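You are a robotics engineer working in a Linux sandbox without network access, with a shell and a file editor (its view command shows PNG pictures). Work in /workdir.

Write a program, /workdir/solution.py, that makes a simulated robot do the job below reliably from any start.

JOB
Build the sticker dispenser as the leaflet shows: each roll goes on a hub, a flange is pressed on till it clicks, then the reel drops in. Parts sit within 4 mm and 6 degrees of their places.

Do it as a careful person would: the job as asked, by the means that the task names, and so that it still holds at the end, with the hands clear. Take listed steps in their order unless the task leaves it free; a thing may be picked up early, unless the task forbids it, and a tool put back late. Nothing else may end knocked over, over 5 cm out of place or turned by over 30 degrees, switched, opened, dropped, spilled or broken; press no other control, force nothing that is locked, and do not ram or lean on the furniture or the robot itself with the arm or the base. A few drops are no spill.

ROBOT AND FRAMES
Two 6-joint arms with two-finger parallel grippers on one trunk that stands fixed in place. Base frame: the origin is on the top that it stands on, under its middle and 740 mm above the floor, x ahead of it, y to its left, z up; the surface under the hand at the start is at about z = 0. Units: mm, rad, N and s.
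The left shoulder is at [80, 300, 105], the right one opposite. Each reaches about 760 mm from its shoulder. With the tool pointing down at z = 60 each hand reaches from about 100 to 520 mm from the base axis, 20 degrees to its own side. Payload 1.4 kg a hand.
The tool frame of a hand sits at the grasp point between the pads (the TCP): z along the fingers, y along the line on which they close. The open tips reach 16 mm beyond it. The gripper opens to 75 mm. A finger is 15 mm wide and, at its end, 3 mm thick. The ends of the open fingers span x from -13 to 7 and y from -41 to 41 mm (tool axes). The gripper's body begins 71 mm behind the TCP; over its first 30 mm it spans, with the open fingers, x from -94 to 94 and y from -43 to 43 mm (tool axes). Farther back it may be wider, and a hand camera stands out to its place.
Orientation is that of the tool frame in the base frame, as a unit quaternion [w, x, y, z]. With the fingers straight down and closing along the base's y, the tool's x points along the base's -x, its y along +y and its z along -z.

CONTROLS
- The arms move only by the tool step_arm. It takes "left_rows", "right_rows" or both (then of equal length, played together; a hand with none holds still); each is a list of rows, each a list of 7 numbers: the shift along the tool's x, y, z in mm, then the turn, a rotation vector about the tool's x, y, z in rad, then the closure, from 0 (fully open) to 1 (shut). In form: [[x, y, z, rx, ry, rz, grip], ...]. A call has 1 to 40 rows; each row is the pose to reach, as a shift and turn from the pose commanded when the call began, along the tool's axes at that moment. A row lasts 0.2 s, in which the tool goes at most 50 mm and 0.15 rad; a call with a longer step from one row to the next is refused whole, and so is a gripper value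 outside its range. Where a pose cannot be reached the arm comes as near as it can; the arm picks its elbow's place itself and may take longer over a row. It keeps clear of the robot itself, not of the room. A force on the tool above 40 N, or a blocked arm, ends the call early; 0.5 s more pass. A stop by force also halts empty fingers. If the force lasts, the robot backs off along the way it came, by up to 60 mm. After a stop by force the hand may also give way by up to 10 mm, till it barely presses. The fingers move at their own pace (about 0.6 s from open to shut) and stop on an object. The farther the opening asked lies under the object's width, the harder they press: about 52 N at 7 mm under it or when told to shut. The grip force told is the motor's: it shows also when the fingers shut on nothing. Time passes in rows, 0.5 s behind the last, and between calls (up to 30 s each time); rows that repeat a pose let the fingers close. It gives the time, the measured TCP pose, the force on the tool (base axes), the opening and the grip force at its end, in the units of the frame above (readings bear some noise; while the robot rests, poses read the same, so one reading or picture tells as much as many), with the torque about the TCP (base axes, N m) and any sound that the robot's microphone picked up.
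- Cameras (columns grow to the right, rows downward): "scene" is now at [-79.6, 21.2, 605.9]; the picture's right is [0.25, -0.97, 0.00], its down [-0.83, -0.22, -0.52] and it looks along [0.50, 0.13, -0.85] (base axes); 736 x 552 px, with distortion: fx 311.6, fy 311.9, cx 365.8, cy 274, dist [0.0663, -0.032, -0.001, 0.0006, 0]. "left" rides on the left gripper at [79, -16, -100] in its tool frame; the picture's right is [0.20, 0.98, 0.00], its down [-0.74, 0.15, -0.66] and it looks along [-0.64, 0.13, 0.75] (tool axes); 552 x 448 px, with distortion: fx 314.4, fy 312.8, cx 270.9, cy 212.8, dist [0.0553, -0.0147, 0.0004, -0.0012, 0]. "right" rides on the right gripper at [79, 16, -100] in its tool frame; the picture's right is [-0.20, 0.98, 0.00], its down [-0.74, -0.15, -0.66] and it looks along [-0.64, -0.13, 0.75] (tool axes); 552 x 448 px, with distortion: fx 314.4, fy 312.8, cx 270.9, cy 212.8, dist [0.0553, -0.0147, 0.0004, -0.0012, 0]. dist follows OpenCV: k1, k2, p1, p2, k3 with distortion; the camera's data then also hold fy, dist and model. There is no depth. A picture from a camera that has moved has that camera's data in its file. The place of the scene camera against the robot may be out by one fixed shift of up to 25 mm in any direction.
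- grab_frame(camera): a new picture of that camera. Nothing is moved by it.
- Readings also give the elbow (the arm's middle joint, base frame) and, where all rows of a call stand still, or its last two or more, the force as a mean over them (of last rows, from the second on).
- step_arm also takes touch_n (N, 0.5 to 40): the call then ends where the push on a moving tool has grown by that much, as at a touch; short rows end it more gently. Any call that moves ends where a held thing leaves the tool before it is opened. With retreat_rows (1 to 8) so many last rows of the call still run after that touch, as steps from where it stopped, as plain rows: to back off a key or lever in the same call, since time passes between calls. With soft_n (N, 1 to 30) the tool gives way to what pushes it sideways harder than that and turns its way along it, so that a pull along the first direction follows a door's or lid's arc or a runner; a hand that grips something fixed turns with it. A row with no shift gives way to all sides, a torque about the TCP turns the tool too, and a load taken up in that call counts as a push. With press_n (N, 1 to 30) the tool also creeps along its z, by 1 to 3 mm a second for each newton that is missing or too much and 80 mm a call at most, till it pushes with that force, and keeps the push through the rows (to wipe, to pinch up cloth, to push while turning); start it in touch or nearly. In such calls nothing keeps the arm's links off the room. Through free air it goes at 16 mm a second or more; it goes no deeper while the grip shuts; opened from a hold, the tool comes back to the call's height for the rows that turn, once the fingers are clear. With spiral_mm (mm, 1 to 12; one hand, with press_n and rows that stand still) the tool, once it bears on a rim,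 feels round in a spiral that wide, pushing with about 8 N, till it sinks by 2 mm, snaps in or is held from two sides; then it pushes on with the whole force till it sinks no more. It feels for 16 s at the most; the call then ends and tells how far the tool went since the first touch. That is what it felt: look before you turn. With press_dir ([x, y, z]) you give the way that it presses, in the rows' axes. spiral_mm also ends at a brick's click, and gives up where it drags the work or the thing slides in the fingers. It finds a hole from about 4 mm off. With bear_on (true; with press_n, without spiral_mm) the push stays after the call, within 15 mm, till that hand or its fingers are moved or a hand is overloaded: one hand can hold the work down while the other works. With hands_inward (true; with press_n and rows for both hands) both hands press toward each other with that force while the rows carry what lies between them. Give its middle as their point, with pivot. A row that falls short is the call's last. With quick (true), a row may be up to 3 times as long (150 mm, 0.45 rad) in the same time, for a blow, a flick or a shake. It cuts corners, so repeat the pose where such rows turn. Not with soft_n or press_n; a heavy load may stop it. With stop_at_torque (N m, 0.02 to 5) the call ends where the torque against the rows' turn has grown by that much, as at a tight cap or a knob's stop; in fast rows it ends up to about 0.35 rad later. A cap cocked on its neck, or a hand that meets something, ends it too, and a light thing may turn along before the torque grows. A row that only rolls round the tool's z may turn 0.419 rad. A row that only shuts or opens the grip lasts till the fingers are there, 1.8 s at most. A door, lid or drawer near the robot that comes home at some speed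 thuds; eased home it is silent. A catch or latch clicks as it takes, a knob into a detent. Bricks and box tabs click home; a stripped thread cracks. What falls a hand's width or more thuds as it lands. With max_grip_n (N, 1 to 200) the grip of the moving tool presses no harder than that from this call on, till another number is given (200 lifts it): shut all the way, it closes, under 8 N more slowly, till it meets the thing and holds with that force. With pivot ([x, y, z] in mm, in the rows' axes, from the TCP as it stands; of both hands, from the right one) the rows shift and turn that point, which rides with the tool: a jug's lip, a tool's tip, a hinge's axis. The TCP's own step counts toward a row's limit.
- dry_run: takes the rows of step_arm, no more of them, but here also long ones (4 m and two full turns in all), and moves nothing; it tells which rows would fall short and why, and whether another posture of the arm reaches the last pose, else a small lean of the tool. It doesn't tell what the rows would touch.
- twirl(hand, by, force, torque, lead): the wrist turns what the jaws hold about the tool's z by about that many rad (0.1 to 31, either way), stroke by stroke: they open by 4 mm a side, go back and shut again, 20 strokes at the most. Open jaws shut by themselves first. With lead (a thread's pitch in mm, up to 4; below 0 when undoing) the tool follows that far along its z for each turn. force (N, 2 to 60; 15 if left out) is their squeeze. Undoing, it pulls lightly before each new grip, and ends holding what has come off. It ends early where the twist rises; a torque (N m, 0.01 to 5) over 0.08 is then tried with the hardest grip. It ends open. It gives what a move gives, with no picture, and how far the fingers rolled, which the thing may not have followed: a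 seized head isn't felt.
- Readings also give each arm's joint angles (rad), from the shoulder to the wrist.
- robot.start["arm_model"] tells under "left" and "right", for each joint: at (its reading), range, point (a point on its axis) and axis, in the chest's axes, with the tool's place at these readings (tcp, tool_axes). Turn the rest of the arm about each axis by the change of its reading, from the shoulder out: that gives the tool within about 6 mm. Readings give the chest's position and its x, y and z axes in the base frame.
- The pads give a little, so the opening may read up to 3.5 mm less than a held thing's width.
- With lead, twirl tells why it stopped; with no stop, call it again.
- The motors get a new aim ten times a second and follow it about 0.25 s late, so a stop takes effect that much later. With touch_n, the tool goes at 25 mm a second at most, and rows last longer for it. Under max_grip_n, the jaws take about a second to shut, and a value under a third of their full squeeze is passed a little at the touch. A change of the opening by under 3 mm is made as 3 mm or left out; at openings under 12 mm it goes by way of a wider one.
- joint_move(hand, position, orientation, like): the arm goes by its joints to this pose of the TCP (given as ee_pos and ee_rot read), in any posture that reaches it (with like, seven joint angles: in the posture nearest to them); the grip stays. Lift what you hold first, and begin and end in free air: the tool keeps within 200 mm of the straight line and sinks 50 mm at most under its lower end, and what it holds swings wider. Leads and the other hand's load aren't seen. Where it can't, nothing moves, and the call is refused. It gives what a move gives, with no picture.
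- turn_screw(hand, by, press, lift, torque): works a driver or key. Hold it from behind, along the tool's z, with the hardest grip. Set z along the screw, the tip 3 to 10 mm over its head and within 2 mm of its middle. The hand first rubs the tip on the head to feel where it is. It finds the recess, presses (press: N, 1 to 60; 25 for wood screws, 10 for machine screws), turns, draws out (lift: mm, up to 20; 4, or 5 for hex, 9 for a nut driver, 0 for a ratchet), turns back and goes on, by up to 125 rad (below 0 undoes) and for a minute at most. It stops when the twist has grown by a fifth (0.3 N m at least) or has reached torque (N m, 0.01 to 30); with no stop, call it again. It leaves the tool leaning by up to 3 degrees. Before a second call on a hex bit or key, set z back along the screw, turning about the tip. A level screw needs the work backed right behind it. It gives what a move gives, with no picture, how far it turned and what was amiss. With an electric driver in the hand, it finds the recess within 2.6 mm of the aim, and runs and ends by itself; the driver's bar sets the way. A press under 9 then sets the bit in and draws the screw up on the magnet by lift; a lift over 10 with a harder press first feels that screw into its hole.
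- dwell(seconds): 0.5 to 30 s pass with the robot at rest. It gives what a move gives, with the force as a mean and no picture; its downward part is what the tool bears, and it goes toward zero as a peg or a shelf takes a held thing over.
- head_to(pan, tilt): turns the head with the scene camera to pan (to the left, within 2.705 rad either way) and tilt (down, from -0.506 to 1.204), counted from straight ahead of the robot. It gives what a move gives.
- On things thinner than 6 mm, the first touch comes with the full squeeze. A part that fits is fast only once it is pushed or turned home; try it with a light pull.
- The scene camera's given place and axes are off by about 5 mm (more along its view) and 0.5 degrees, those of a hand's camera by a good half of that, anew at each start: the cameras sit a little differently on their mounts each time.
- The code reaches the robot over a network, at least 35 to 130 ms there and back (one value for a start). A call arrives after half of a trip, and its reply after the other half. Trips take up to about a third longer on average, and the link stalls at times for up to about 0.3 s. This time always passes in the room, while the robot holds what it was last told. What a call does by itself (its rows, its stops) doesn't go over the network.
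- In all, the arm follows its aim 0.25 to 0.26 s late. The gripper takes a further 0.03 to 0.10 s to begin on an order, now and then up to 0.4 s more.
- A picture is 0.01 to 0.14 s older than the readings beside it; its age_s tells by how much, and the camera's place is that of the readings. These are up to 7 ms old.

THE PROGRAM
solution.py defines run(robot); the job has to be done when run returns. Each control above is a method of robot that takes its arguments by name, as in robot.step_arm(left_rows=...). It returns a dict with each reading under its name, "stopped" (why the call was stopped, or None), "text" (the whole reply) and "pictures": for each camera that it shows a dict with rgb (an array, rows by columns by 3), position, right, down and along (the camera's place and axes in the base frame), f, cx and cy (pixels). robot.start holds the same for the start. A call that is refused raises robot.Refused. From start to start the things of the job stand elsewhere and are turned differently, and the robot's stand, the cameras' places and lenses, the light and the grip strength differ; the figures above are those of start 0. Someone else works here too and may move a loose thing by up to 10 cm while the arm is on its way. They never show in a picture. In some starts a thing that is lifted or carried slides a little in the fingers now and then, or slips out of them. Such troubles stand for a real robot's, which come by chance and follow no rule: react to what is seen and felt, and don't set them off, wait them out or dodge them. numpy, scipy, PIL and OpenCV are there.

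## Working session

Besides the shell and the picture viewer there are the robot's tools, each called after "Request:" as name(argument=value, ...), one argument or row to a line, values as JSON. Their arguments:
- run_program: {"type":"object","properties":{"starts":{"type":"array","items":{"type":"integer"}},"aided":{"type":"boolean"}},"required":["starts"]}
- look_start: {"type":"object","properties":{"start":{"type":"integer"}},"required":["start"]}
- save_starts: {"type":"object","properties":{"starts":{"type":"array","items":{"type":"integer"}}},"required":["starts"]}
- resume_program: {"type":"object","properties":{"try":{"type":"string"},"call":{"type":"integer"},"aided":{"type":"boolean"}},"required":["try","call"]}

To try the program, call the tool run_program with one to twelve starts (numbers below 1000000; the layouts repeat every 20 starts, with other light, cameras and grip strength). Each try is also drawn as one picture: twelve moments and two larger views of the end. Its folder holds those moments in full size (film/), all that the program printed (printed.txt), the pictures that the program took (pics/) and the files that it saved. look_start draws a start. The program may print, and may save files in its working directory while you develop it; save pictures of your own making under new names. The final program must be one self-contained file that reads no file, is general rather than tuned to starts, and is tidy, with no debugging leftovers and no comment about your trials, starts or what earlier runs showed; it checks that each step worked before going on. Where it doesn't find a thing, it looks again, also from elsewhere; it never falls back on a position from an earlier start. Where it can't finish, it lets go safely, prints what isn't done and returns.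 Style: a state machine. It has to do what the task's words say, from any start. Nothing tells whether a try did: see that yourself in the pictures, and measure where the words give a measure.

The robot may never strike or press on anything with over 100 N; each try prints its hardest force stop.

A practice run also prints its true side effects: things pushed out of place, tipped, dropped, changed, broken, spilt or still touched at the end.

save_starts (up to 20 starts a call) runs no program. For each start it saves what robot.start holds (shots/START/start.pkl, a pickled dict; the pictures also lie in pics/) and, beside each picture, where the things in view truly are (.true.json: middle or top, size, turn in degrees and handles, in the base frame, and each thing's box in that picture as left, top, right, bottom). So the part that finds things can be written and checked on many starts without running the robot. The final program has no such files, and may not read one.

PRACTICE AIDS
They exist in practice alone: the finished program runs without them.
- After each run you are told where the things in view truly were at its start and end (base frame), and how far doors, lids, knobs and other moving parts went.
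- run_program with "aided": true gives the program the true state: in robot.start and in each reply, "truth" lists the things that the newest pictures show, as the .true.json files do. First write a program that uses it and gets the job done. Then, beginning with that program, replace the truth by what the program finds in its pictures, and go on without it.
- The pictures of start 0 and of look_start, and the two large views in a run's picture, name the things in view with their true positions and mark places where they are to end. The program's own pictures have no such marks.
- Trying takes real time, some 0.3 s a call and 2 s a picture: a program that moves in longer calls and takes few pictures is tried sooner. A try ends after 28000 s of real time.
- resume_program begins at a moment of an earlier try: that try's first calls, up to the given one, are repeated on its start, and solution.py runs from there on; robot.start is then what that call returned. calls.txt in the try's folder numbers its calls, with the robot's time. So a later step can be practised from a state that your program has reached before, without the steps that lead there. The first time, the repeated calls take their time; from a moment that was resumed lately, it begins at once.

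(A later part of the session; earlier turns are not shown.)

View /workdir/pics/m0.png

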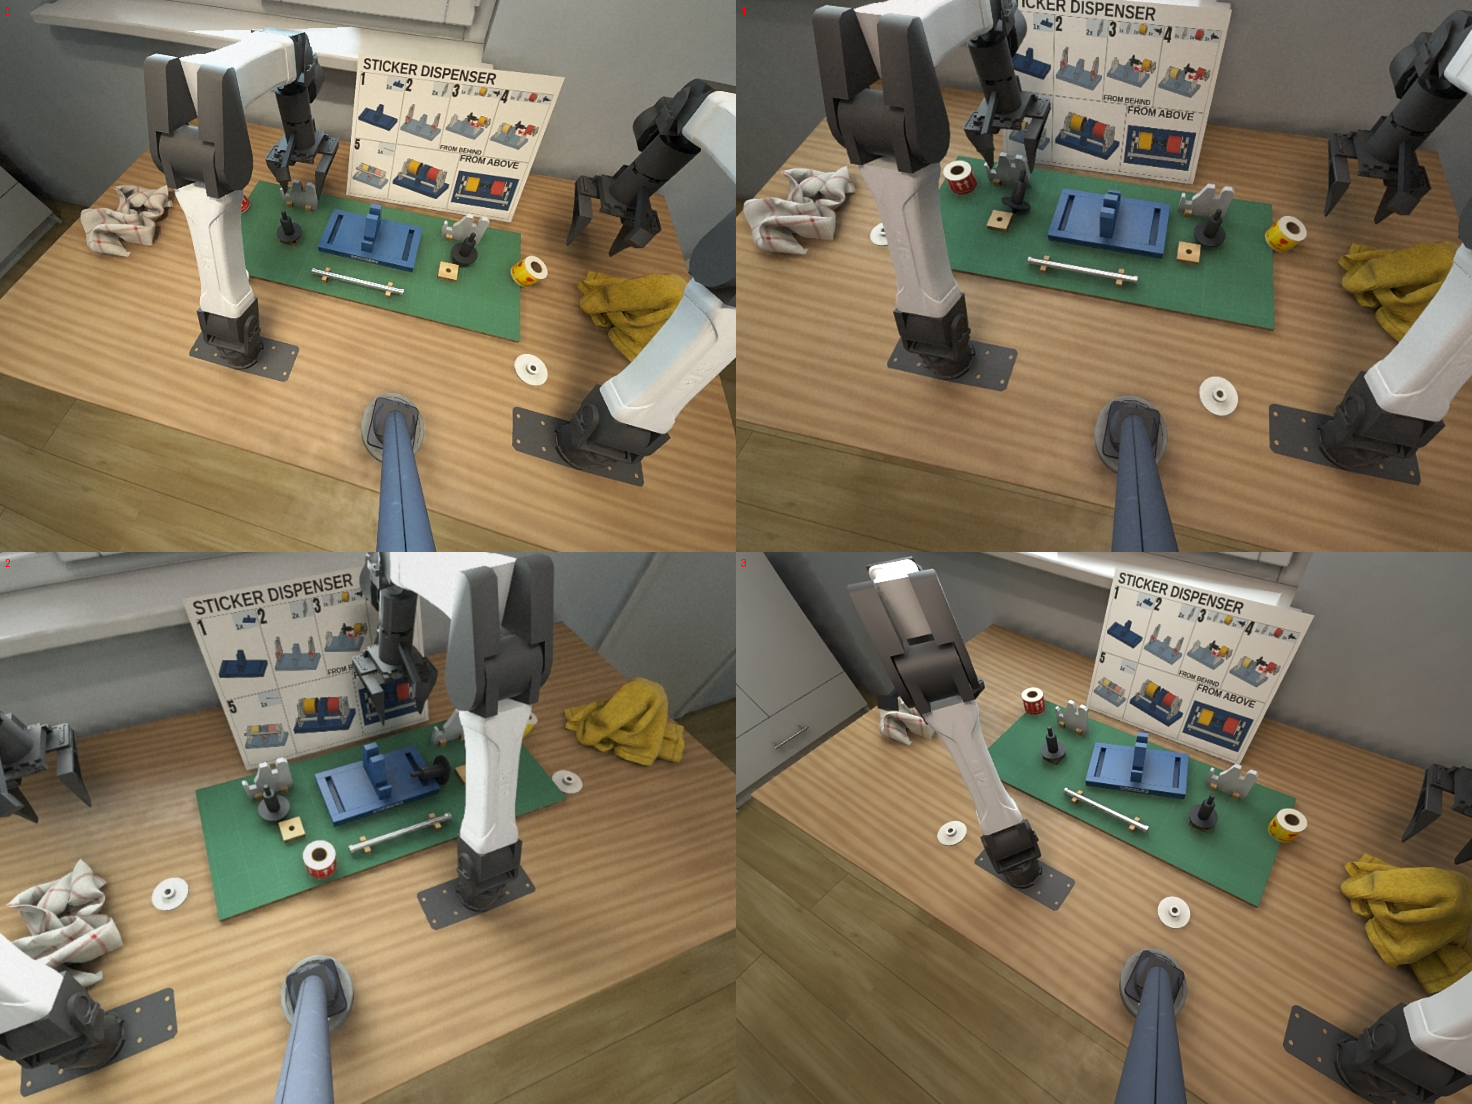

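```bash
cd /workdir; tail -n +145 truth.txt | grep -v -e t-shirt -e duster
```

```text
   s dispenser base [346.0, 24.0, 52.0] [220.0, 120.0, 85.0] -173.0 0 [9.0, 94.0]
   s side cheek [390.0, 280.0, 49.0] [10.0, 90.0, 79.0] 180.0 0 [9.0, 88.0]
   s reel hub [323.0, 253.0, 53.0] [58.0, 58.0, 88.0] -2.0 0 [9.0, 97.0]
   s yellow sticker roll [335.0, -232.0, 30.0] [54.0, 54.0, 42.0] 155.0 0 [9.0, 51.0]
   s side cheek [390.0, -120.0, 49.0] [10.0, 90.0, 79.0] 180.0 0 [9.0, 88.0]
   s reel hub [285.0, -105.0, 55.0] [58.0, 58.0, 88.0] 90.0 0 [11.0, 99.0]
   s red sticker roll [390.0, 412.0, 30.0] [54.0, 54.0, 42.0] 76.0 0 [9.0, 51.0]
   s peel bar [204.0, 80.0, 23.0] [200.0, 16.0, 16.0] -90.0 11 [13.0, 32.0]
   s reel flange [209.0, 306.0, 15.0] [58.0, 58.0, 12.0] -88.0 0 [9.0, 21.0]
   s reel flange [117.0, -133.0, 6.0] [58.0, 58.0, 12.0] 87.0 0 [0.0, 12.0]
   s green work board [305.0, 80.0, 12.0] [680.0, 280.0, 23.0] -90.0 0 [0.0, 23.0]
   s sticker dispenser leaflet [576.0, 92.0, 133.0] [420.0, 193.0, 265.0] -90.0 0 [0.0, 265.0]
--- start 11
   s dispenser base [375.0, 30.0, 52.0] [220.0, 120.0, 85.0] -90.0 0 [9.0, 94.0]
   s side cheek [440.0, 230.0, 49.0] [10.0, 90.0, 79.0] 180.0 0 [9.0, 88.0]
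   s reel hub [349.0, 245.0, 53.0] [58.0, 58.0, 88.0] 107.0 0 [9.0, 97.0]
   s yellow sticker roll [400.0, -322.0, 27.0] [54.0, 54.0, 42.0] -172.0 16 [-1.0, 56.0]
   s side cheek [440.0, -170.0, 49.0] [10.0, 90.0, 79.0] 180.0 0 [9.0, 88.0]
   s reel hub [335.0, -155.0, 55.0] [58.0, 58.0, 88.0] 90.0 0 [11.0, 99.0]
   s red sticker roll [419.0, 383.0, 27.0] [54.0, 54.0, 42.0] -116.0 15 [-2.0, 57.0]
   s peel bar [254.0, 30.0, 23.0] [200.0, 16.0, 16.0] -90.0 11 [13.0, 32.0]
   s reel flange [209.0, 374.0, 13.0] [58.0, 58.0, 12.0] -145.0 16 [-2.0, 29.0]
   s reel flange [240.0, -175.0, 15.0] [58.0, 58.0, 12.0] 66.0 0 [9.0, 21.0]
   s green work board [355.0, 30.0, 12.0] [680.0, 280.0, 23.0] -90.0 0 [0.0, 23.0]
   s sticker dispenser leaflet [623.0, 50.0, 133.0] [420.0, 193.0, 265.0] -92.0 0 [0.0, 265.0]
--- start 12
   s dispenser base [311.0, 101.0, 52.0] [220.0, 120.0, 85.0] 87.0 0 [9.0, 94.0]
   s side cheek [390.0, 280.0, 49.0] [10.0, 90.0, 79.0] 180.0 0 [9.0, 88.0]
   s reel hub [326.0, 290.0, 53.0] [58.0, 58.0, 88.0] -80.0 0 [9.0, 97.0]
   s yellow sticker roll [301.0, -217.0, 30.0] [54.0, 54.0, 42.0] 54.0 0 [9.0, 51.0]
   s side cheek [390.0, -120.0, 49.0] [10.0, 90.0, 79.0] 180.0 0 [9.0, 88.0]
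   s reel hub [188.0, -109.0, 27.0] [58.0, 58.0, 88.0] -21.0 112 [-20.0, 75.0]
   s red sticker roll [296.0, 430.0, 28.0] [54.0, 54.0, 42.0] 67.0 17 [-2.0, 58.0]
   s peel bar [204.0, 80.0, 23.0] [200.0, 16.0, 16.0] -90.0 11 [13.0, 32.0]
   s reel flange [195.0, 363.0, 15.0] [58.0, 58.0, 12.0] 173.0 0 [9.0, 21.0]
   s reel flange [166.0, -241.0, 15.0] [58.0, 58.0, 12.0] 74.0 0 [9.0, 21.0]
   s green work board [305.0, 80.0, 12.0] [680.0, 280.0, 23.0] -90.0 0 [0.0, 23.0]
   s sticker dispenser leaflet [566.0, 83.0, 133.0] [420.0, 193.0, 265.0] -88.0 0 [0.0, 265.0]
--- start 13
   s dispenser base [375.0, -270.0, 52.0] [220.0, 120.0, 85.0] -90.0 0 [9.0, 94.0]
   s side cheek [440.0, -70.0, 49.0] [10.0, 90.0, 79.0] 180.0 0 [9.0, 88.0]
   s reel hub [380.0, -58.0, 53.0] [58.0, 58.0, 88.0] -98.0 0 [9.0, 97.0]
   s yellow sticker roll [427.0, -625.0, 27.0] [54.0, 54.0, 42.0] -156.0 14 [-2.0, 56.0]
   s side cheek [440.0, -470.0, 49.0] [10.0, 90.0, 79.0] 180.0 0 [9.0, 88.0]
   s reel hub [380.0, -434.0, 53.0] [58.0, 58.0, 88.0] -38.0 0 [9.0, 97.0]
   s red sticker roll [438.0, 121.0, 21.0] [54.0, 54.0, 42.0] 7.0 0 [0.0, 42.0]
   s peel bar [254.0, -270.0, 23.0] [200.0, 16.0, 16.0] -90.0 11 [13.0, 32.0]
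   s reel flange [277.0, 60.0, 15.0] [58.0, 58.0, 12.0] 84.0 0 [9.0, 21.0]
   s reel flange [255.0, -454.0, 15.0] [58.0, 58.0, 12.0] -73.0 0 [9.0, 21.0]
   s green work board [355.0, -270.0, 12.0] [680.0, 280.0, 23.0] -90.0 0 [0.0, 23.0]
--- start 14
   s dispenser base [375.0, 130.0, 52.0] [220.0, 120.0, 85.0] -90.0 0 [9.0, 94.0]
   s side cheek [440.0, 330.0, 49.0] [10.0, 90.0, 79.0] 180.0 0 [9.0, 88.0]
   s reel hub [375.0, 322.0, 53.0] [58.0, 58.0, 88.0] 162.0 0 [9.0, 97.0]
   s yellow sticker roll [510.0, -142.0, 27.0] [54.0, 54.0, 42.0] 24.0 14 [-2.0, 56.0]
   s side cheek [440.0, -70.0, 49.0] [10.0, 90.0, 79.0] 180.0 0 [9.0, 88.0]
   s reel hub [366.0, -57.0, 53.0] [58.0, 58.0, 88.0] 37.0 0 [9.0, 97.0]
   s red sticker roll [261.0, 302.0, 30.0] [54.0, 54.0, 42.0] -123.0 0 [9.0, 51.0]
   s peel bar [254.0, 130.0, 23.0] [200.0, 16.0, 16.0] -90.0 11 [13.0, 32.0]
   s reel flange [229.0, 528.0, 6.0] [58.0, 58.0, 12.0] -29.0 0 [0.0, 12.0]
   s reel flange [197.0, -219.0, 11.0] [58.0, 58.0, 12.0] 61.0 11 [-2.0, 25.0]
   s green work board [355.0, 130.0, 12.0] [680.0, 280.0, 23.0] -90.0 0 [0.0, 23.0]
   s sticker dispenser leaflet [631.0, 134.0, 133.0] [420.0, 193.0, 265.0] -91.0 0 [0.0, 265.0]
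--- start 15
   s dispenser base [347.0, 50.0, 52.0] [220.0, 120.0, 85.0] 3.0 0 [9.0, 94.0]
   s side cheek [390.0, 280.0, 49.0] [10.0, 90.0, 79.0] 180.0 0 [9.0, 88.0]
   s reel hub [330.0, 236.0, 53.0] [58.0, 58.0, 88.0] -139.0 0 [9.0, 97.0]
   s yellow sticker roll [361.0, -285.0, 26.0] [54.0, 54.0, 42.0] 104.0 11 [-1.0, 52.0]
   s side cheek [390.0, -120.0, 49.0] [10.0, 90.0, 79.0] 180.0 0 [9.0, 88.0]
   s reel hub [285.0, -105.0, 55.0] [58.0, 58.0, 88.0] 90.0 0 [11.0, 99.0]
   s red sticker roll [307.0, 452.0, 21.0] [54.0, 54.0, 42.0] 8.0 0 [0.0, 42.0]
   s peel bar [204.0, 80.0, 23.0] [200.0, 16.0, 16.0] -90.0 11 [13.0, 32.0]
   s reel flange [244.0, 352.0, 15.0] [58.0, 58.0, 12.0] 90.0 0 [9.0, 21.0]
   s reel flange [198.0, -204.0, 15.0] [58.0, 58.0, 12.0] 45.0 0 [9.0, 21.0]
   s green work board [305.0, 80.0, 12.0] [680.0, 280.0, 23.0] -90.0 0 [0.0, 23.0]
   s sticker dispenser leaflet [576.0, 71.0, 133.0] [420.0, 193.0, 265.0] -91.0 0 [0.0, 265.0]
--- start 16
   s dispenser base [375.0, -220.0, 52.0] [220.0, 120.0, 85.0] -90.0 0 [9.0, 94.0]
   s side cheek [440.0, -20.0, 49.0] [10.0, 90.0, 79.0] 180.0 0 [9.0, 88.0]
   s reel hub [335.0, -35.0, 55.0] [58.0, 58.0, 88.0] 90.0 0 [11.0, 99.0]
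   s yellow sticker roll [424.0, -557.0, 30.0] [54.0, 54.0, 42.0] 39.0 0 [9.0, 51.0]
   s side cheek [440.0, -420.0, 49.0] [10.0, 90.0, 79.0] 180.0 0 [9.0, 88.0]
   s reel hub [359.0, -440.0, 53.0] [58.0, 58.0, 88.0] 132.0 0 [9.0, 97.0]
   s red sticker roll [364.0, 137.0, 27.0] [54.0, 54.0, 42.0] 80.0 13 [-1.0, 54.0]
   s peel bar [254.0, -220.0, 23.0] [200.0, 16.0, 16.0] -90.0 11 [13.0, 32.0]
   s reel flange [245.0, 75.0, 15.0] [58.0, 58.0, 12.0] -178.0 0 [9.0, 21.0]
   s reel flange [212.0, -423.0, 14.0] [58.0, 58.0, 12.0] 11.0 18 [-2.0, 30.0]
   s green work board [355.0, -220.0, 12.0] [680.0, 280.0, 23.0] -90.0 0 [0.0, 23.0]
--- start 17
   s dispenser base [366.0, 6.0, 52.0] [220.0, 120.0, 85.0] 89.0 0 [9.0, 94.0]
   s side cheek [440.0, 230.0, 49.0] [10.0, 90.0, 79.0] 180.0 0 [9.0, 88.0]
   s reel hub [331.0, 182.0, 53.0] [58.0, 58.0, 88.0] -105.0 0 [9.0, 97.0]
   s yellow sticker roll [404.0, -266.0, 30.0] [54.0, 54.0, 42.0] 106.0 0 [9.0, 51.0]
   s side cheek [440.0, -170.0, 49.0] [10.0, 90.0, 79.0] 180.0 0 [9.0, 88.0]
   s reel hub [335.0, -155.0, 55.0] [58.0, 58.0, 88.0] 90.0 0 [11.0, 99.0]
   s red sticker roll [447.0, 360.0, 30.0] [54.0, 54.0, 42.0] 113.0 0 [9.0, 51.0]
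   s peel bar [254.0, 30.0, 23.0] [200.0, 16.0, 16.0] -90.0 11 [13.0, 32.0]
   s reel flange [208.0, 273.0, 13.0] [58.0, 58.0, 12.0] -164.0 15 [-2.0, 28.0]
   s reel flange [238.0, -314.0, 14.0] [58.0, 58.0, 12.0] -64.0 17 [-3.0, 31.0]
   s green work board [355.0, 30.0, 12.0] [680.0, 280.0, 23.0] -90.0 0 [0.0, 23.0]
   s sticker dispenser leaflet [621.0, 41.0, 133.0] [420.0, 193.0, 265.0] -93.0 0 [0.0, 265.0]
--- start 18
   s dispenser base [398.0, 5.0, 52.0] [220.0, 120.0, 85.0] -87.0 0 [9.0, 94.0]
   s side cheek [440.0, 230.0, 49.0] [10.0, 90.0, 79.0] 180.0 0 [9.0, 88.0]
   s reel hub [385.0, 233.0, 53.0] [58.0, 58.0, 88.0] -177.0 0 [9.0, 97.0]
   s yellow sticker roll [468.0, -267.0, 30.0] [54.0, 54.0, 42.0] -17.0 0 [9.0, 51.0]
   s side cheek [440.0, -170.0, 49.0] [10.0, 90.0, 79.0] 180.0 0 [9.0, 88.0]
   s reel hub [376.0, -184.0, 53.0] [58.0, 58.0, 88.0] 53.0 0 [9.0, 97.0]
   s red sticker roll [462.0, 417.0, 21.0] [54.0, 54.0, 42.0] 94.0 0 [0.0, 42.0]
   s peel bar [254.0, 30.0, 23.0] [200.0, 16.0, 16.0] -90.0 11 [13.0, 32.0]
   s reel flange [234.0, 252.0, 15.0] [58.0, 58.0, 12.0] 14.0 0 [9.0, 21.0]
   s reel flange [194.0, -225.0, 11.0] [58.0, 58.0, 12.0] 47.0 11 [-2.0, 25.0]
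   s green work board [355.0, 30.0, 12.0] [680.0, 280.0, 23.0] -90.0 0 [0.0, 23.0]
   s sticker dispenser leaflet [628.0, 19.0, 133.0] [420.0, 193.0, 265.0] -89.0 0 [0.0, 265.0]
--- start 19
   s dispenser base [389.0, 127.0, 52.0] [220.0, 120.0, 85.0] -63.0 0 [9.0, 94.0]
   s side cheek [440.0, 330.0, 49.0] [10.0, 90.0, 79.0] 180.0 0 [9.0, 88.0]
   s reel hub [335.0, 315.0, 55.0] [58.0, 58.0, 88.0] 90.0 0 [11.0, 99.0]
   s yellow sticker roll [441.0, -280.0, 21.0] [54.0, 54.0, 42.0] 169.0 0 [0.0, 42.0]
   s side cheek [440.0, -70.0, 49.0] [10.0, 90.0, 79.0] 180.0 0 [9.0, 88.0]
   s reel hub [335.0, -55.0, 55.0] [58.0, 58.0, 88.0] 90.0 0 [11.0, 99.0]
   s red sticker roll [443.0, 512.0, 21.0] [54.0, 54.0, 42.0] 89.0 0 [0.0, 42.0]
   s peel bar [254.0, 130.0, 23.0] [200.0, 16.0, 16.0] -90.0 11 [13.0, 32.0]
   s reel flange [224.0, 392.0, 15.0] [58.0, 58.0, 12.0] -52.0 0 [9.0, 21.0]
   s reel flange [124.0, -145.0, 6.0] [58.0, 58.0, 12.0] 119.0 0 [0.0, 12.0]
   s green work board [355.0, 130.0, 12.0] [680.0, 280.0, 23.0] -90.0 0 [0.0, 23.0]
   s sticker dispenser leaflet [628.0, 89.0, 133.0] [420.0, 193.0, 265.0] -92.0 0 [0.0, 265.0]
```

View /workdir/pics/m1.png

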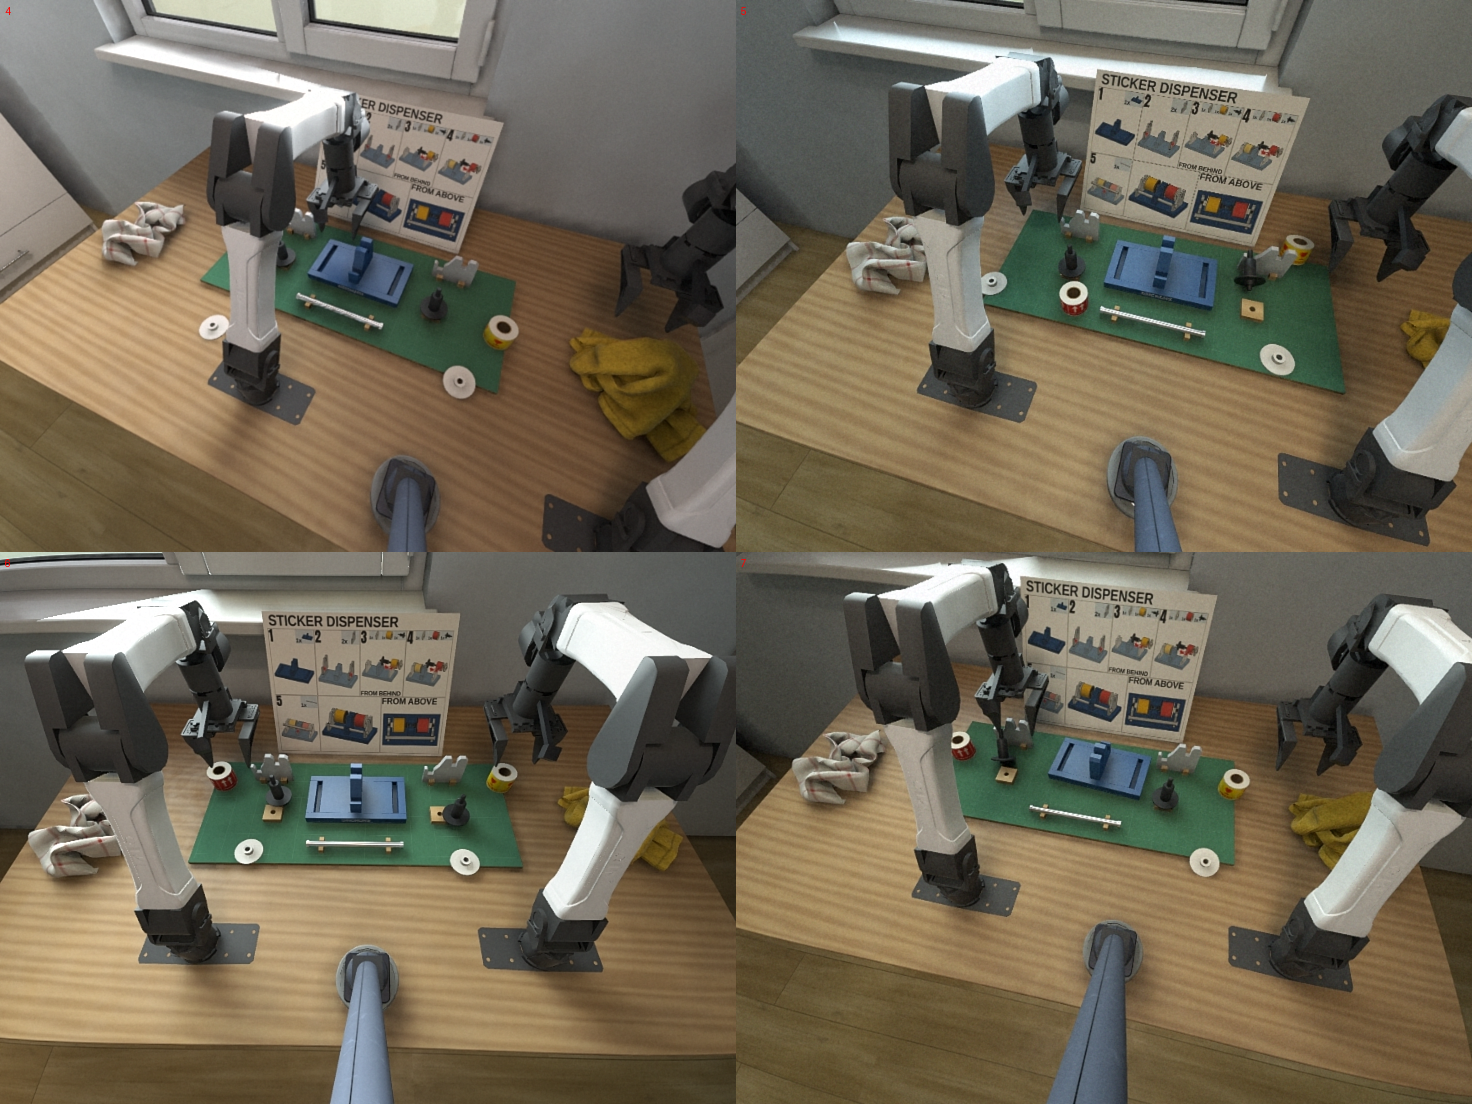

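View /workdir/pics/m2.png

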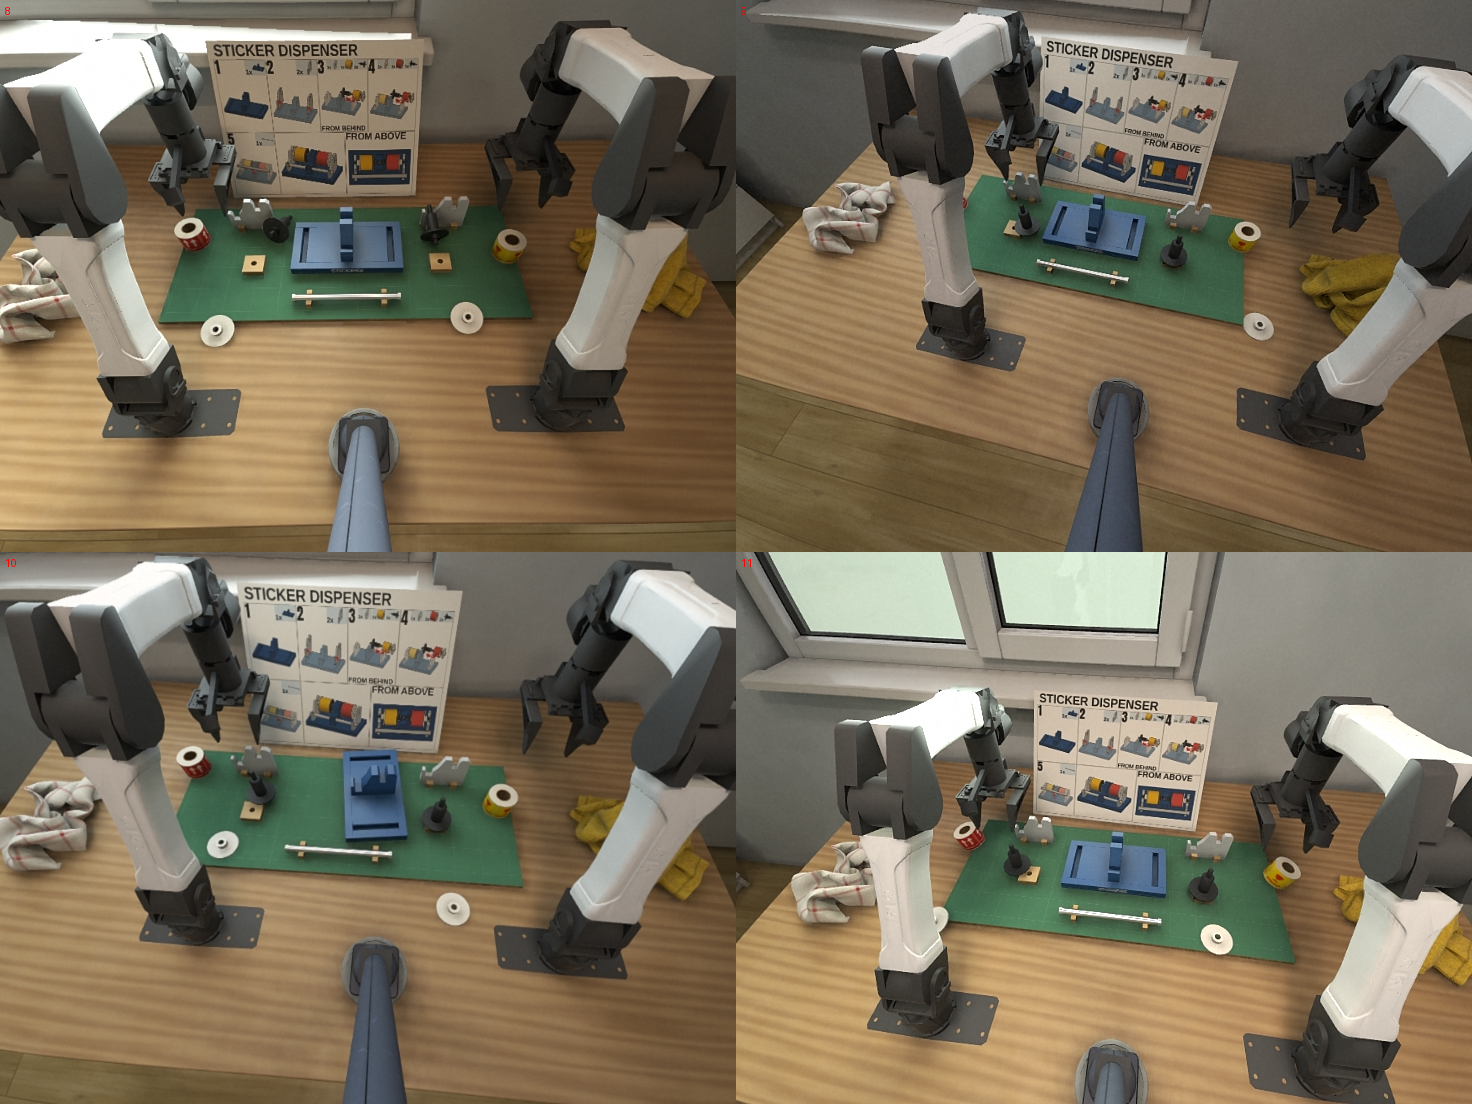

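View /workdir/pics/m3.png

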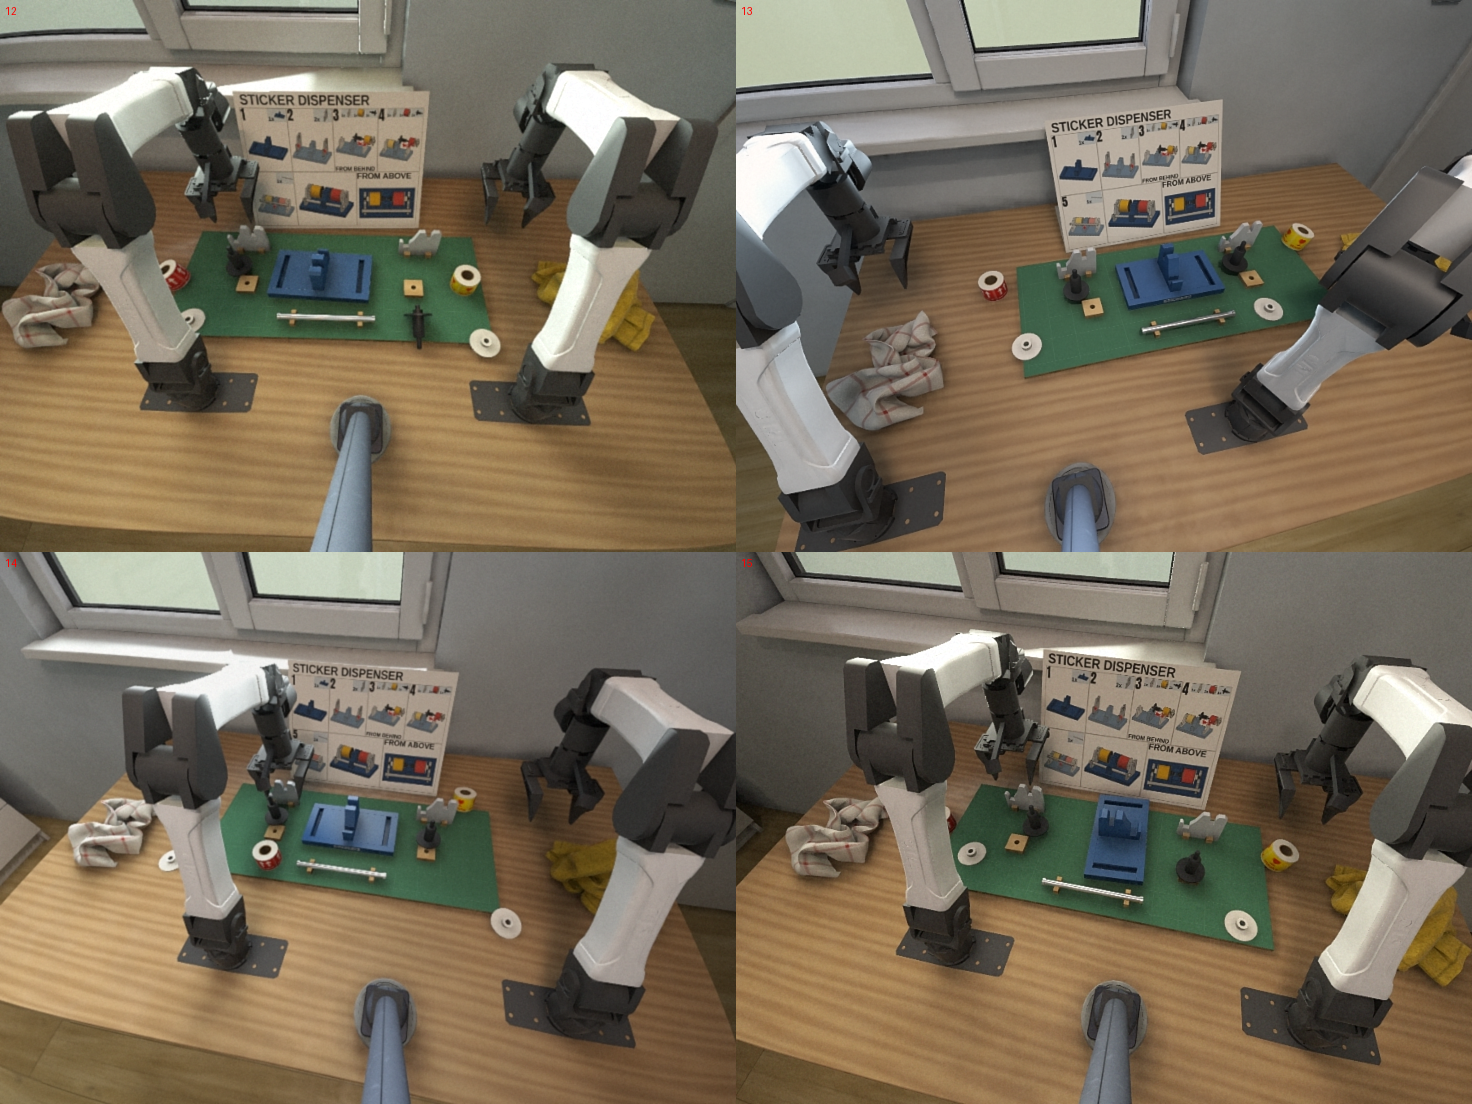

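View /workdir/pics/m4.png

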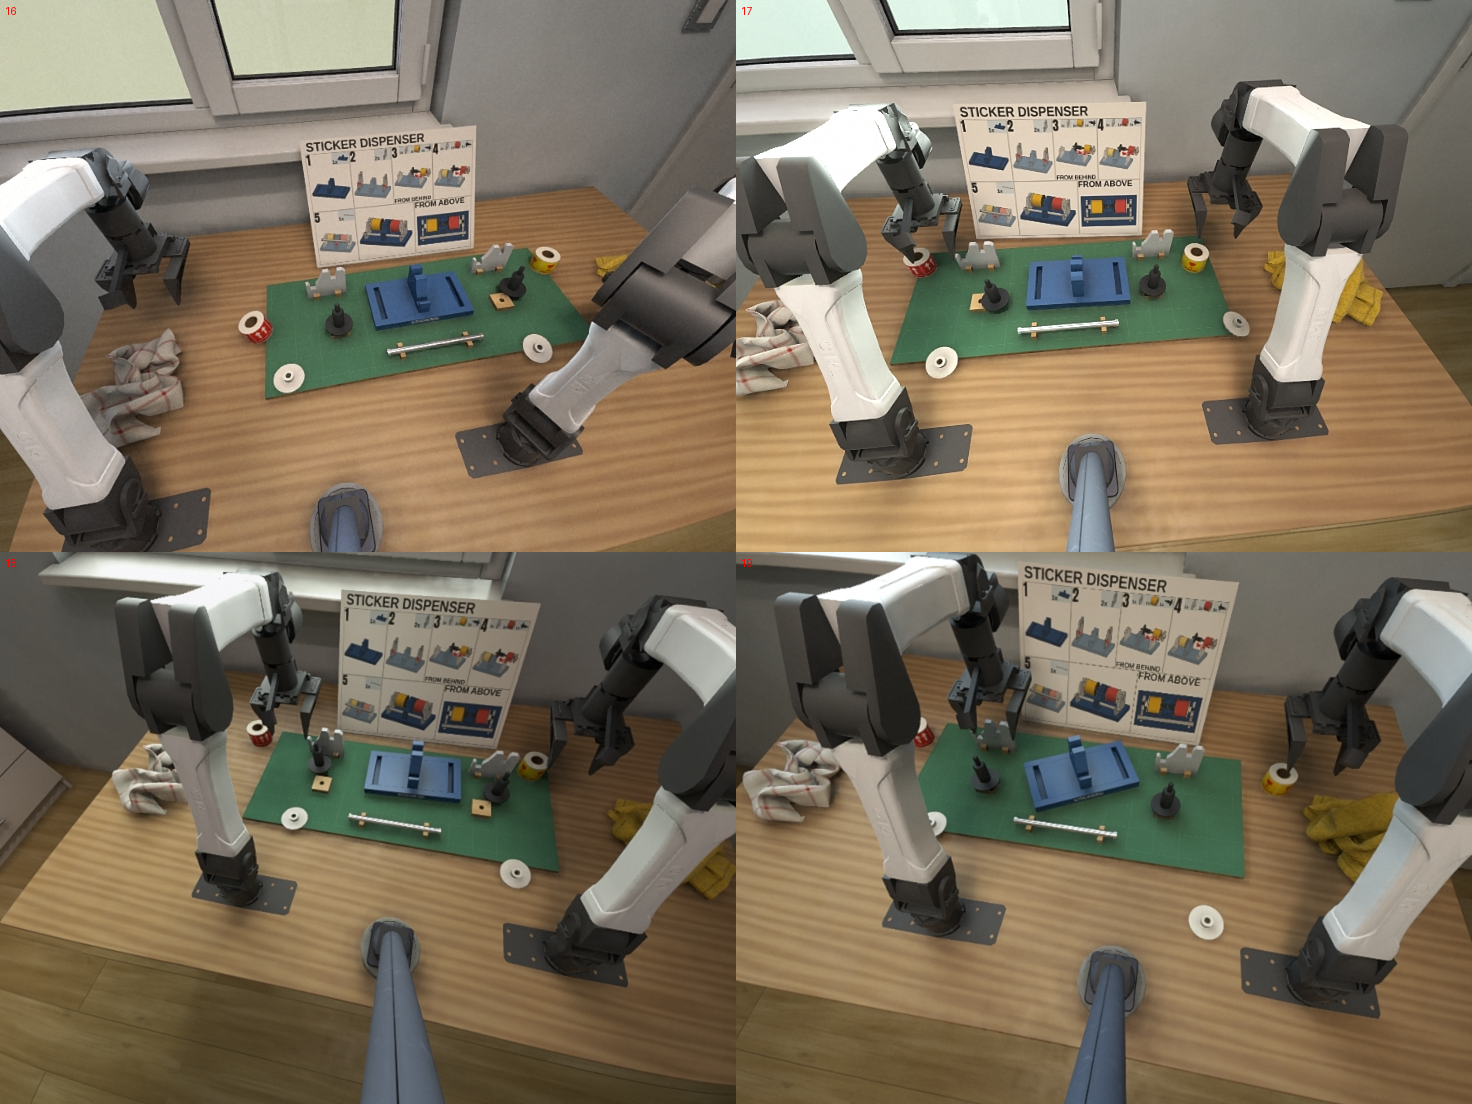

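Request:
look_start(
  start=1,
)

```text
t: 0.0
left_ee_pos: [397.4, 296.7, 111.0]
left_ee_rot: [-0.01, 0.001, 1.0, -0.003]
left_force: [-0.1, -0.5, -0.7]
left_wrist_torque: [0.0, 0.0, -0.01]
left_finger_gap: 75.0
left_grip_force: 0.0
left_joint angles: [0.007, 0.449, 0.0, 1.333, 1.381, 1.566, 0.005]
left_elbow: [194.0, 298.9, 343.1]
right_ee_pos: [396.7, -296.9, 119.0]
right_ee_rot: [-0.02, 0.0, 1.0, 0.002]
right_force: [0.5, 0.6, -0.4]
right_wrist_torque: [-0.03, 0.03, -0.02]
right_finger_gap: 75.0
right_grip_force: 0.1
right_joint angles: [0.007, 0.466, 0.0, 1.279, 1.436, 1.567, 0.007]
right_elbow: [199.0, -299.0, 340.9]
chest position: [-0.1, 0.0, 105.0]
chest axes: [[1.0, 0.0, 0.0], [0.0, 1.0, 0.0], [0.0, 0.0, 1.0]]
head pan, tilt: [0.202, 1.035]
pictures: runs/002_start1/pics/000_scene.png, runs/002_start1/pics/000_right.png, runs/002_start1/pics/000_left.png
```

View /workdir/runs/002_start1/pics/000_scene.png

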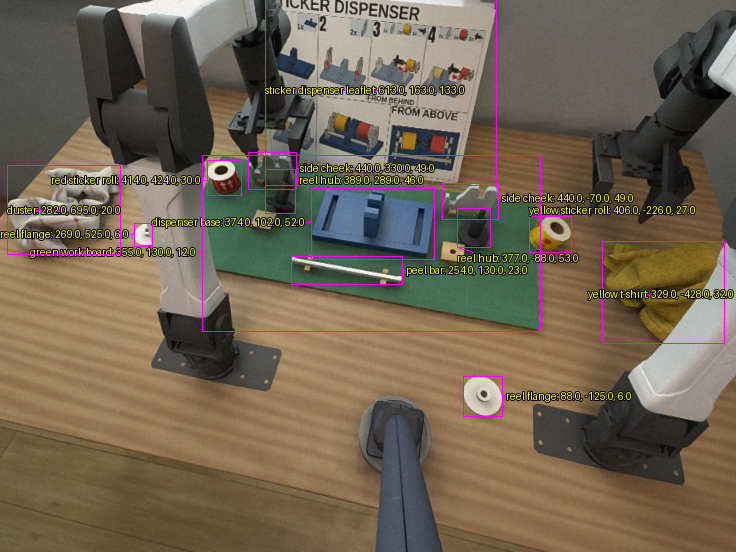

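```bash
mkdir -p /workdir/dev && cd /workdir && cat > dev/xlib.py <<'EOF'
import numpy as np, time, pickle, os
from scipy.spatial.transform import Rotation as Rot
def q2R(q): return Rot.from_quat([q[1],q[2],q[3],q[0]]).as_matrix()
def R2q(R):
    q=Rot.from_matrix(R).as_quat(); return [float(q[3]),float(q[0]),float(q[1]),float(q[2])]
DOWN=np.diag([-1.,1,-1])
def Rz(a): return Rot.from_euler('z',a,degrees=True).as_matrix()
def Ry(a): return Rot.from_euler('y',a,degrees=True).as_matrix()
def Rx(a): return Rot.from_euler('x',a,degrees=True).as_matrix()
LOG=[]
def keep(tag,r):
    d={k:v for k,v in r.items()}
    d['pictures']={c:dict(p) for c,p in (r.get('pictures') or {}).items()}
    LOG.append((tag,d))
def dump(): pickle.dump(LOG,open('log.pkl','wb'))
def jm(robot,h,p,R):
    t=time.time()
    try:
        r=robot.joint_move(hand=h,position=[float(x) for x in p],orientation=R2q(R))
    except robot.Refused as e:
        print('refused',h,p,e); return None
    Rm=q2R(r[h+'_ee_rot'])
    print('jm',h,np.round(p),'err',np.round(np.array(r[h+'_ee_pos'])-p,1),np.round(np.degrees(Rot.from_matrix(Rm@R.T).as_rotvec()),1),'q',r[h+'_joint angles'],'F',r[h+'_force'],r['stopped'],'t',r['t'],'real %.1f'%(time.time()-t))
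    return r
def shot(robot,c,tag=''):
    t=time.time()
    r=robot.grab_frame(camera=c); keep(tag,r); print('shot',c,tag,'real %.1f'%(time.time()-t)); return r
EOF
cat > dev/e1.py <<'EOF'
def run(robot):
    print(os.getcwd(), os.listdir('.'), os.cpu_count(), dir(robot))
    t=time.time()
    r=robot.step_arm(left_rows=[[0,0,-40,0,0,0,0],[0,0,-80,0,0,0,0]],right_rows=[[0,0,-40,0,0,0,0],[0,0,-80,0,0,0,0]])
    print(time.time()-t, r['text']); print({k:type(v) for k,v in r.items()}); print(list(r['pictures'].keys()))
    jm(robot,'left',np.array([400,300,200.]),DOWN)
    r=shot(robot,'left','a'); print(r['text']); print(r.keys()); print(r.get('truth'))
    for y in (140,30,-80):
        for z in (230,150):
            jm(robot,'right',np.array([520,y,z]),Ry(-25)@DOWN)
            shot(robot,'right','leaf')
        jm(robot,'right',np.array([500,y,230]),Ry(-25)@DOWN)
    jm(robot,'right',np.array([400,-300,200.]),DOWN)
    dump()
EOF
cat dev/xlib.py dev/e1.py > solution.py
```

```text
(no output)
```

Request:
run_program(
  starts=[0],
  aided=true,
)

```text
start 0: the program ran to its end; ended at 3 s after 19 calls; force stops 0; side effects: none; picture: runs/003_start0/film.png
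truly, at the start (base frame, mm): dispenser base middle [375.0, 130.0, 52.0], turned -90.0 degrees; side cheek middle [440.0, 330.0, 49.0], turned 180.0 degrees; reel hub middle [335.0, 315.0, 55.0], turned 90.0 degrees; yellow sticker roll middle [372.0, -219.0, 28.0], turned 35.0 degrees; side cheek middle [440.0, -70.0, 49.0], turned 180.0 degrees; reel hub middle [384.0, -82.0, 53.0], turned -92.0 degrees; red sticker roll middle [393.0, 481.0, 28.0], turned -145.0 degrees; peel bar middle [254.0, 130.0, 23.0], turned -90.0 degrees; reel flange middle [168.0, -232.0, 6.0], turned -104.0 degrees; yellow t-shirt middle [329.0, -428.0, 32.0], its own corners (two of the hem, then the upper outer ends) [[325.0, -349.0, 1.0], [333.0, -421.0, 1.0], [231.0, -477.0, 1.0], [406.0, -373.0, 1.0]], the middle of its top edge [307.0, -512.0, 5.0], 20% lying open; green work board middle [355.0, 130.0, 12.0], turned -90.0 degrees; sticker dispenser leaflet middle [615.0, 27.0, 133.0], turned -88.0 degrees; duster middle [282.0, 695.0, 20.0], its own corners [[341.0, 718.0, 1.0], [401.0, 663.0, 24.0], [206.0, 648.0, 1.0], [282.0, 795.0, 1.0]], 23% lying open
truly, at the end (base frame, mm): dispenser base middle [375.0, 130.0, 52.0], turned -90.0 degrees; side cheek middle [440.0, 330.0, 49.0], turned 180.0 degrees; reel hub middle [335.0, 315.0, 55.0], turned 90.0 degrees; yellow sticker roll middle [372.0, -219.0, 28.0], turned 35.0 degrees; side cheek middle [440.0, -70.0, 49.0], turned 180.0 degrees; reel hub middle [384.0, -82.0, 53.0], turned -92.0 degrees; red sticker roll middle [393.0, 481.0, 28.0], turned -145.0 degrees; peel bar middle [254.0, 130.0, 23.0], turned -90.0 degrees; reel flange middle [168.0, -232.0, 6.0], turned -104.0 degrees; sticker dispenser leaflet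 middle [615.0, 27.0, 133.0], turned -88.0 degrees; green work board middle [355.0, 130.0, 12.0], turned -90.0 degrees; yellow t-shirt middle [329.0, -428.0, 32.0], its own corners (two of the hem, then the upper outer ends) [[325.0, -349.0, 1.0], [333.0, -421.0, 1.0], [231.0, -477.0, 1.0], [406.0, -373.0, 1.0]], the middle of its top edge [307.0, -512.0, 5.0], 20% lying open; duster middle [282.0, 695.0, 20.0], its own corners [[341.0, 718.0, 1.0], [401.0, 663.0, 24.0], [206.0, 648.0, 1.0], [282.0, 795.0, 1.0]], 23% lying open
}, {'name': 'side cheek', 'centre': [440.0, -70.0, 49.0], 'size': [10.0, 90.0, 79.0], 'yaw': 180.0, 'tilt': 0, 'foot_top_z': [9.0, 88.0]}, {'name': 'reel hub', 'centre': [384.0, -82.0, 53.0], 'size': [58.0, 58.0, 88.0], 'yaw': -92.0, 'tilt': 0, 'foot_top_z': [9.0, 97.0]}, {'name': 'red sticker roll', 'centre': [393.0, 481.0, 28.0], 'size': [54.0, 54.0, 42.0], 'yaw': -145.0, 'tilt': 16, 'foot_top_z': [-3.0, 58.0]}, {'name': 'peel bar', 'centre': [254.0, 130.0, 23.0], 'size': [200.0, 16.0, 16.0], 'yaw': -90.0, 'tilt': 11, 'foot_top_z': [13.0, 32.0]}, {'name': 'reel flange', 'centre': [168.0, -232.0, 6.0], 'size': [58.0, 58.0, 12.0], 'yaw': -104.0, 'tilt': 0, 'foot_top_z': [0.0, 12.0]}, {'name': 'yellow t-shirt', 'centre': [329.0, -428.0, 32.0], 'corners': [[212.0, -475.0, 8.0], [285.0, -527.0, 2.0], [429.0, -357.0, 4.0], [380.0, -327.0, 4.0]], 'top_z': 111.0, 'own_corners': [[325.0, -349.0, 1.0], [333.0, -421.0, 1.0], [231.0, -477.0, 1.0], [406.0, -373.0, 1.0]], 'lies_open': 0.2, 'neck': [307.0, -512.0, 5.0]}, {'name': 'green work board', 'centre': [355.0, 130.0, 12.0], 'size': [680.0, 280.0, 23.0], 'yaw': -90.0, 'tilt': 0, 'foot_top_z': [0.0, 23.0]}, {'name': 'sticker dispenser leaflet', 'centre': [615.0, 27.0, 133.0], 'size': [420.0, 193.0, 265.0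], 'yaw': -88.0, 'tilt': 0, 'foot_top_z': [0.0, 265.0]}, {'name': 'duster', 'centre': [282.0, 695.0, 20.0], 'corners': [[186.0, 731.0, 3.0], [235.0, 616.0, 1.0], [401.0, 663.0, 24.0], [281.0, 807.0, 14.0]], 'top_z': 64.0, 'own_corners': [[341.0, 718.0, 1.0], [401.0, 663.0, 24.0], [206.0, 648.0, 1.0], [282.0, 795.0, 1.0]], 'lies_open': 0.23}]
refused right [520 140 230] it found no way there; nothing moved
shot right leaf real 0.4
refused right [520 140 150] it found no way there; nothing moved
shot right leaf real 0.4
refused right [500 140 230] it found no way there; nothing moved
refused right [520  30 230] it found no way there; nothing moved
shot right leaf real 0.4
refused right [520  30 150] it found no way there; nothing moved
shot right leaf real 0.4
refused right [500  30 230] it found no way there; nothing moved
refused right [520 -80 230] it found no way there; nothing moved
shot right leaf real 0.5
jm right [520 -80 150] err [-2.5 -0.6  4.7] [ 0.3 -0.5  0.4] q [0.475, 0.949, 0.0, 0.304, 1.482, 1.763, 0.429] F [2.7, 2.0, 0.3] None t 2.9 real 0.8
shot right leaf real 0.5
refused right [500 -80 230] it found no way there; nothing moved
refused right [ 400. -300.  200.] it found no way there; nothing moved
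```

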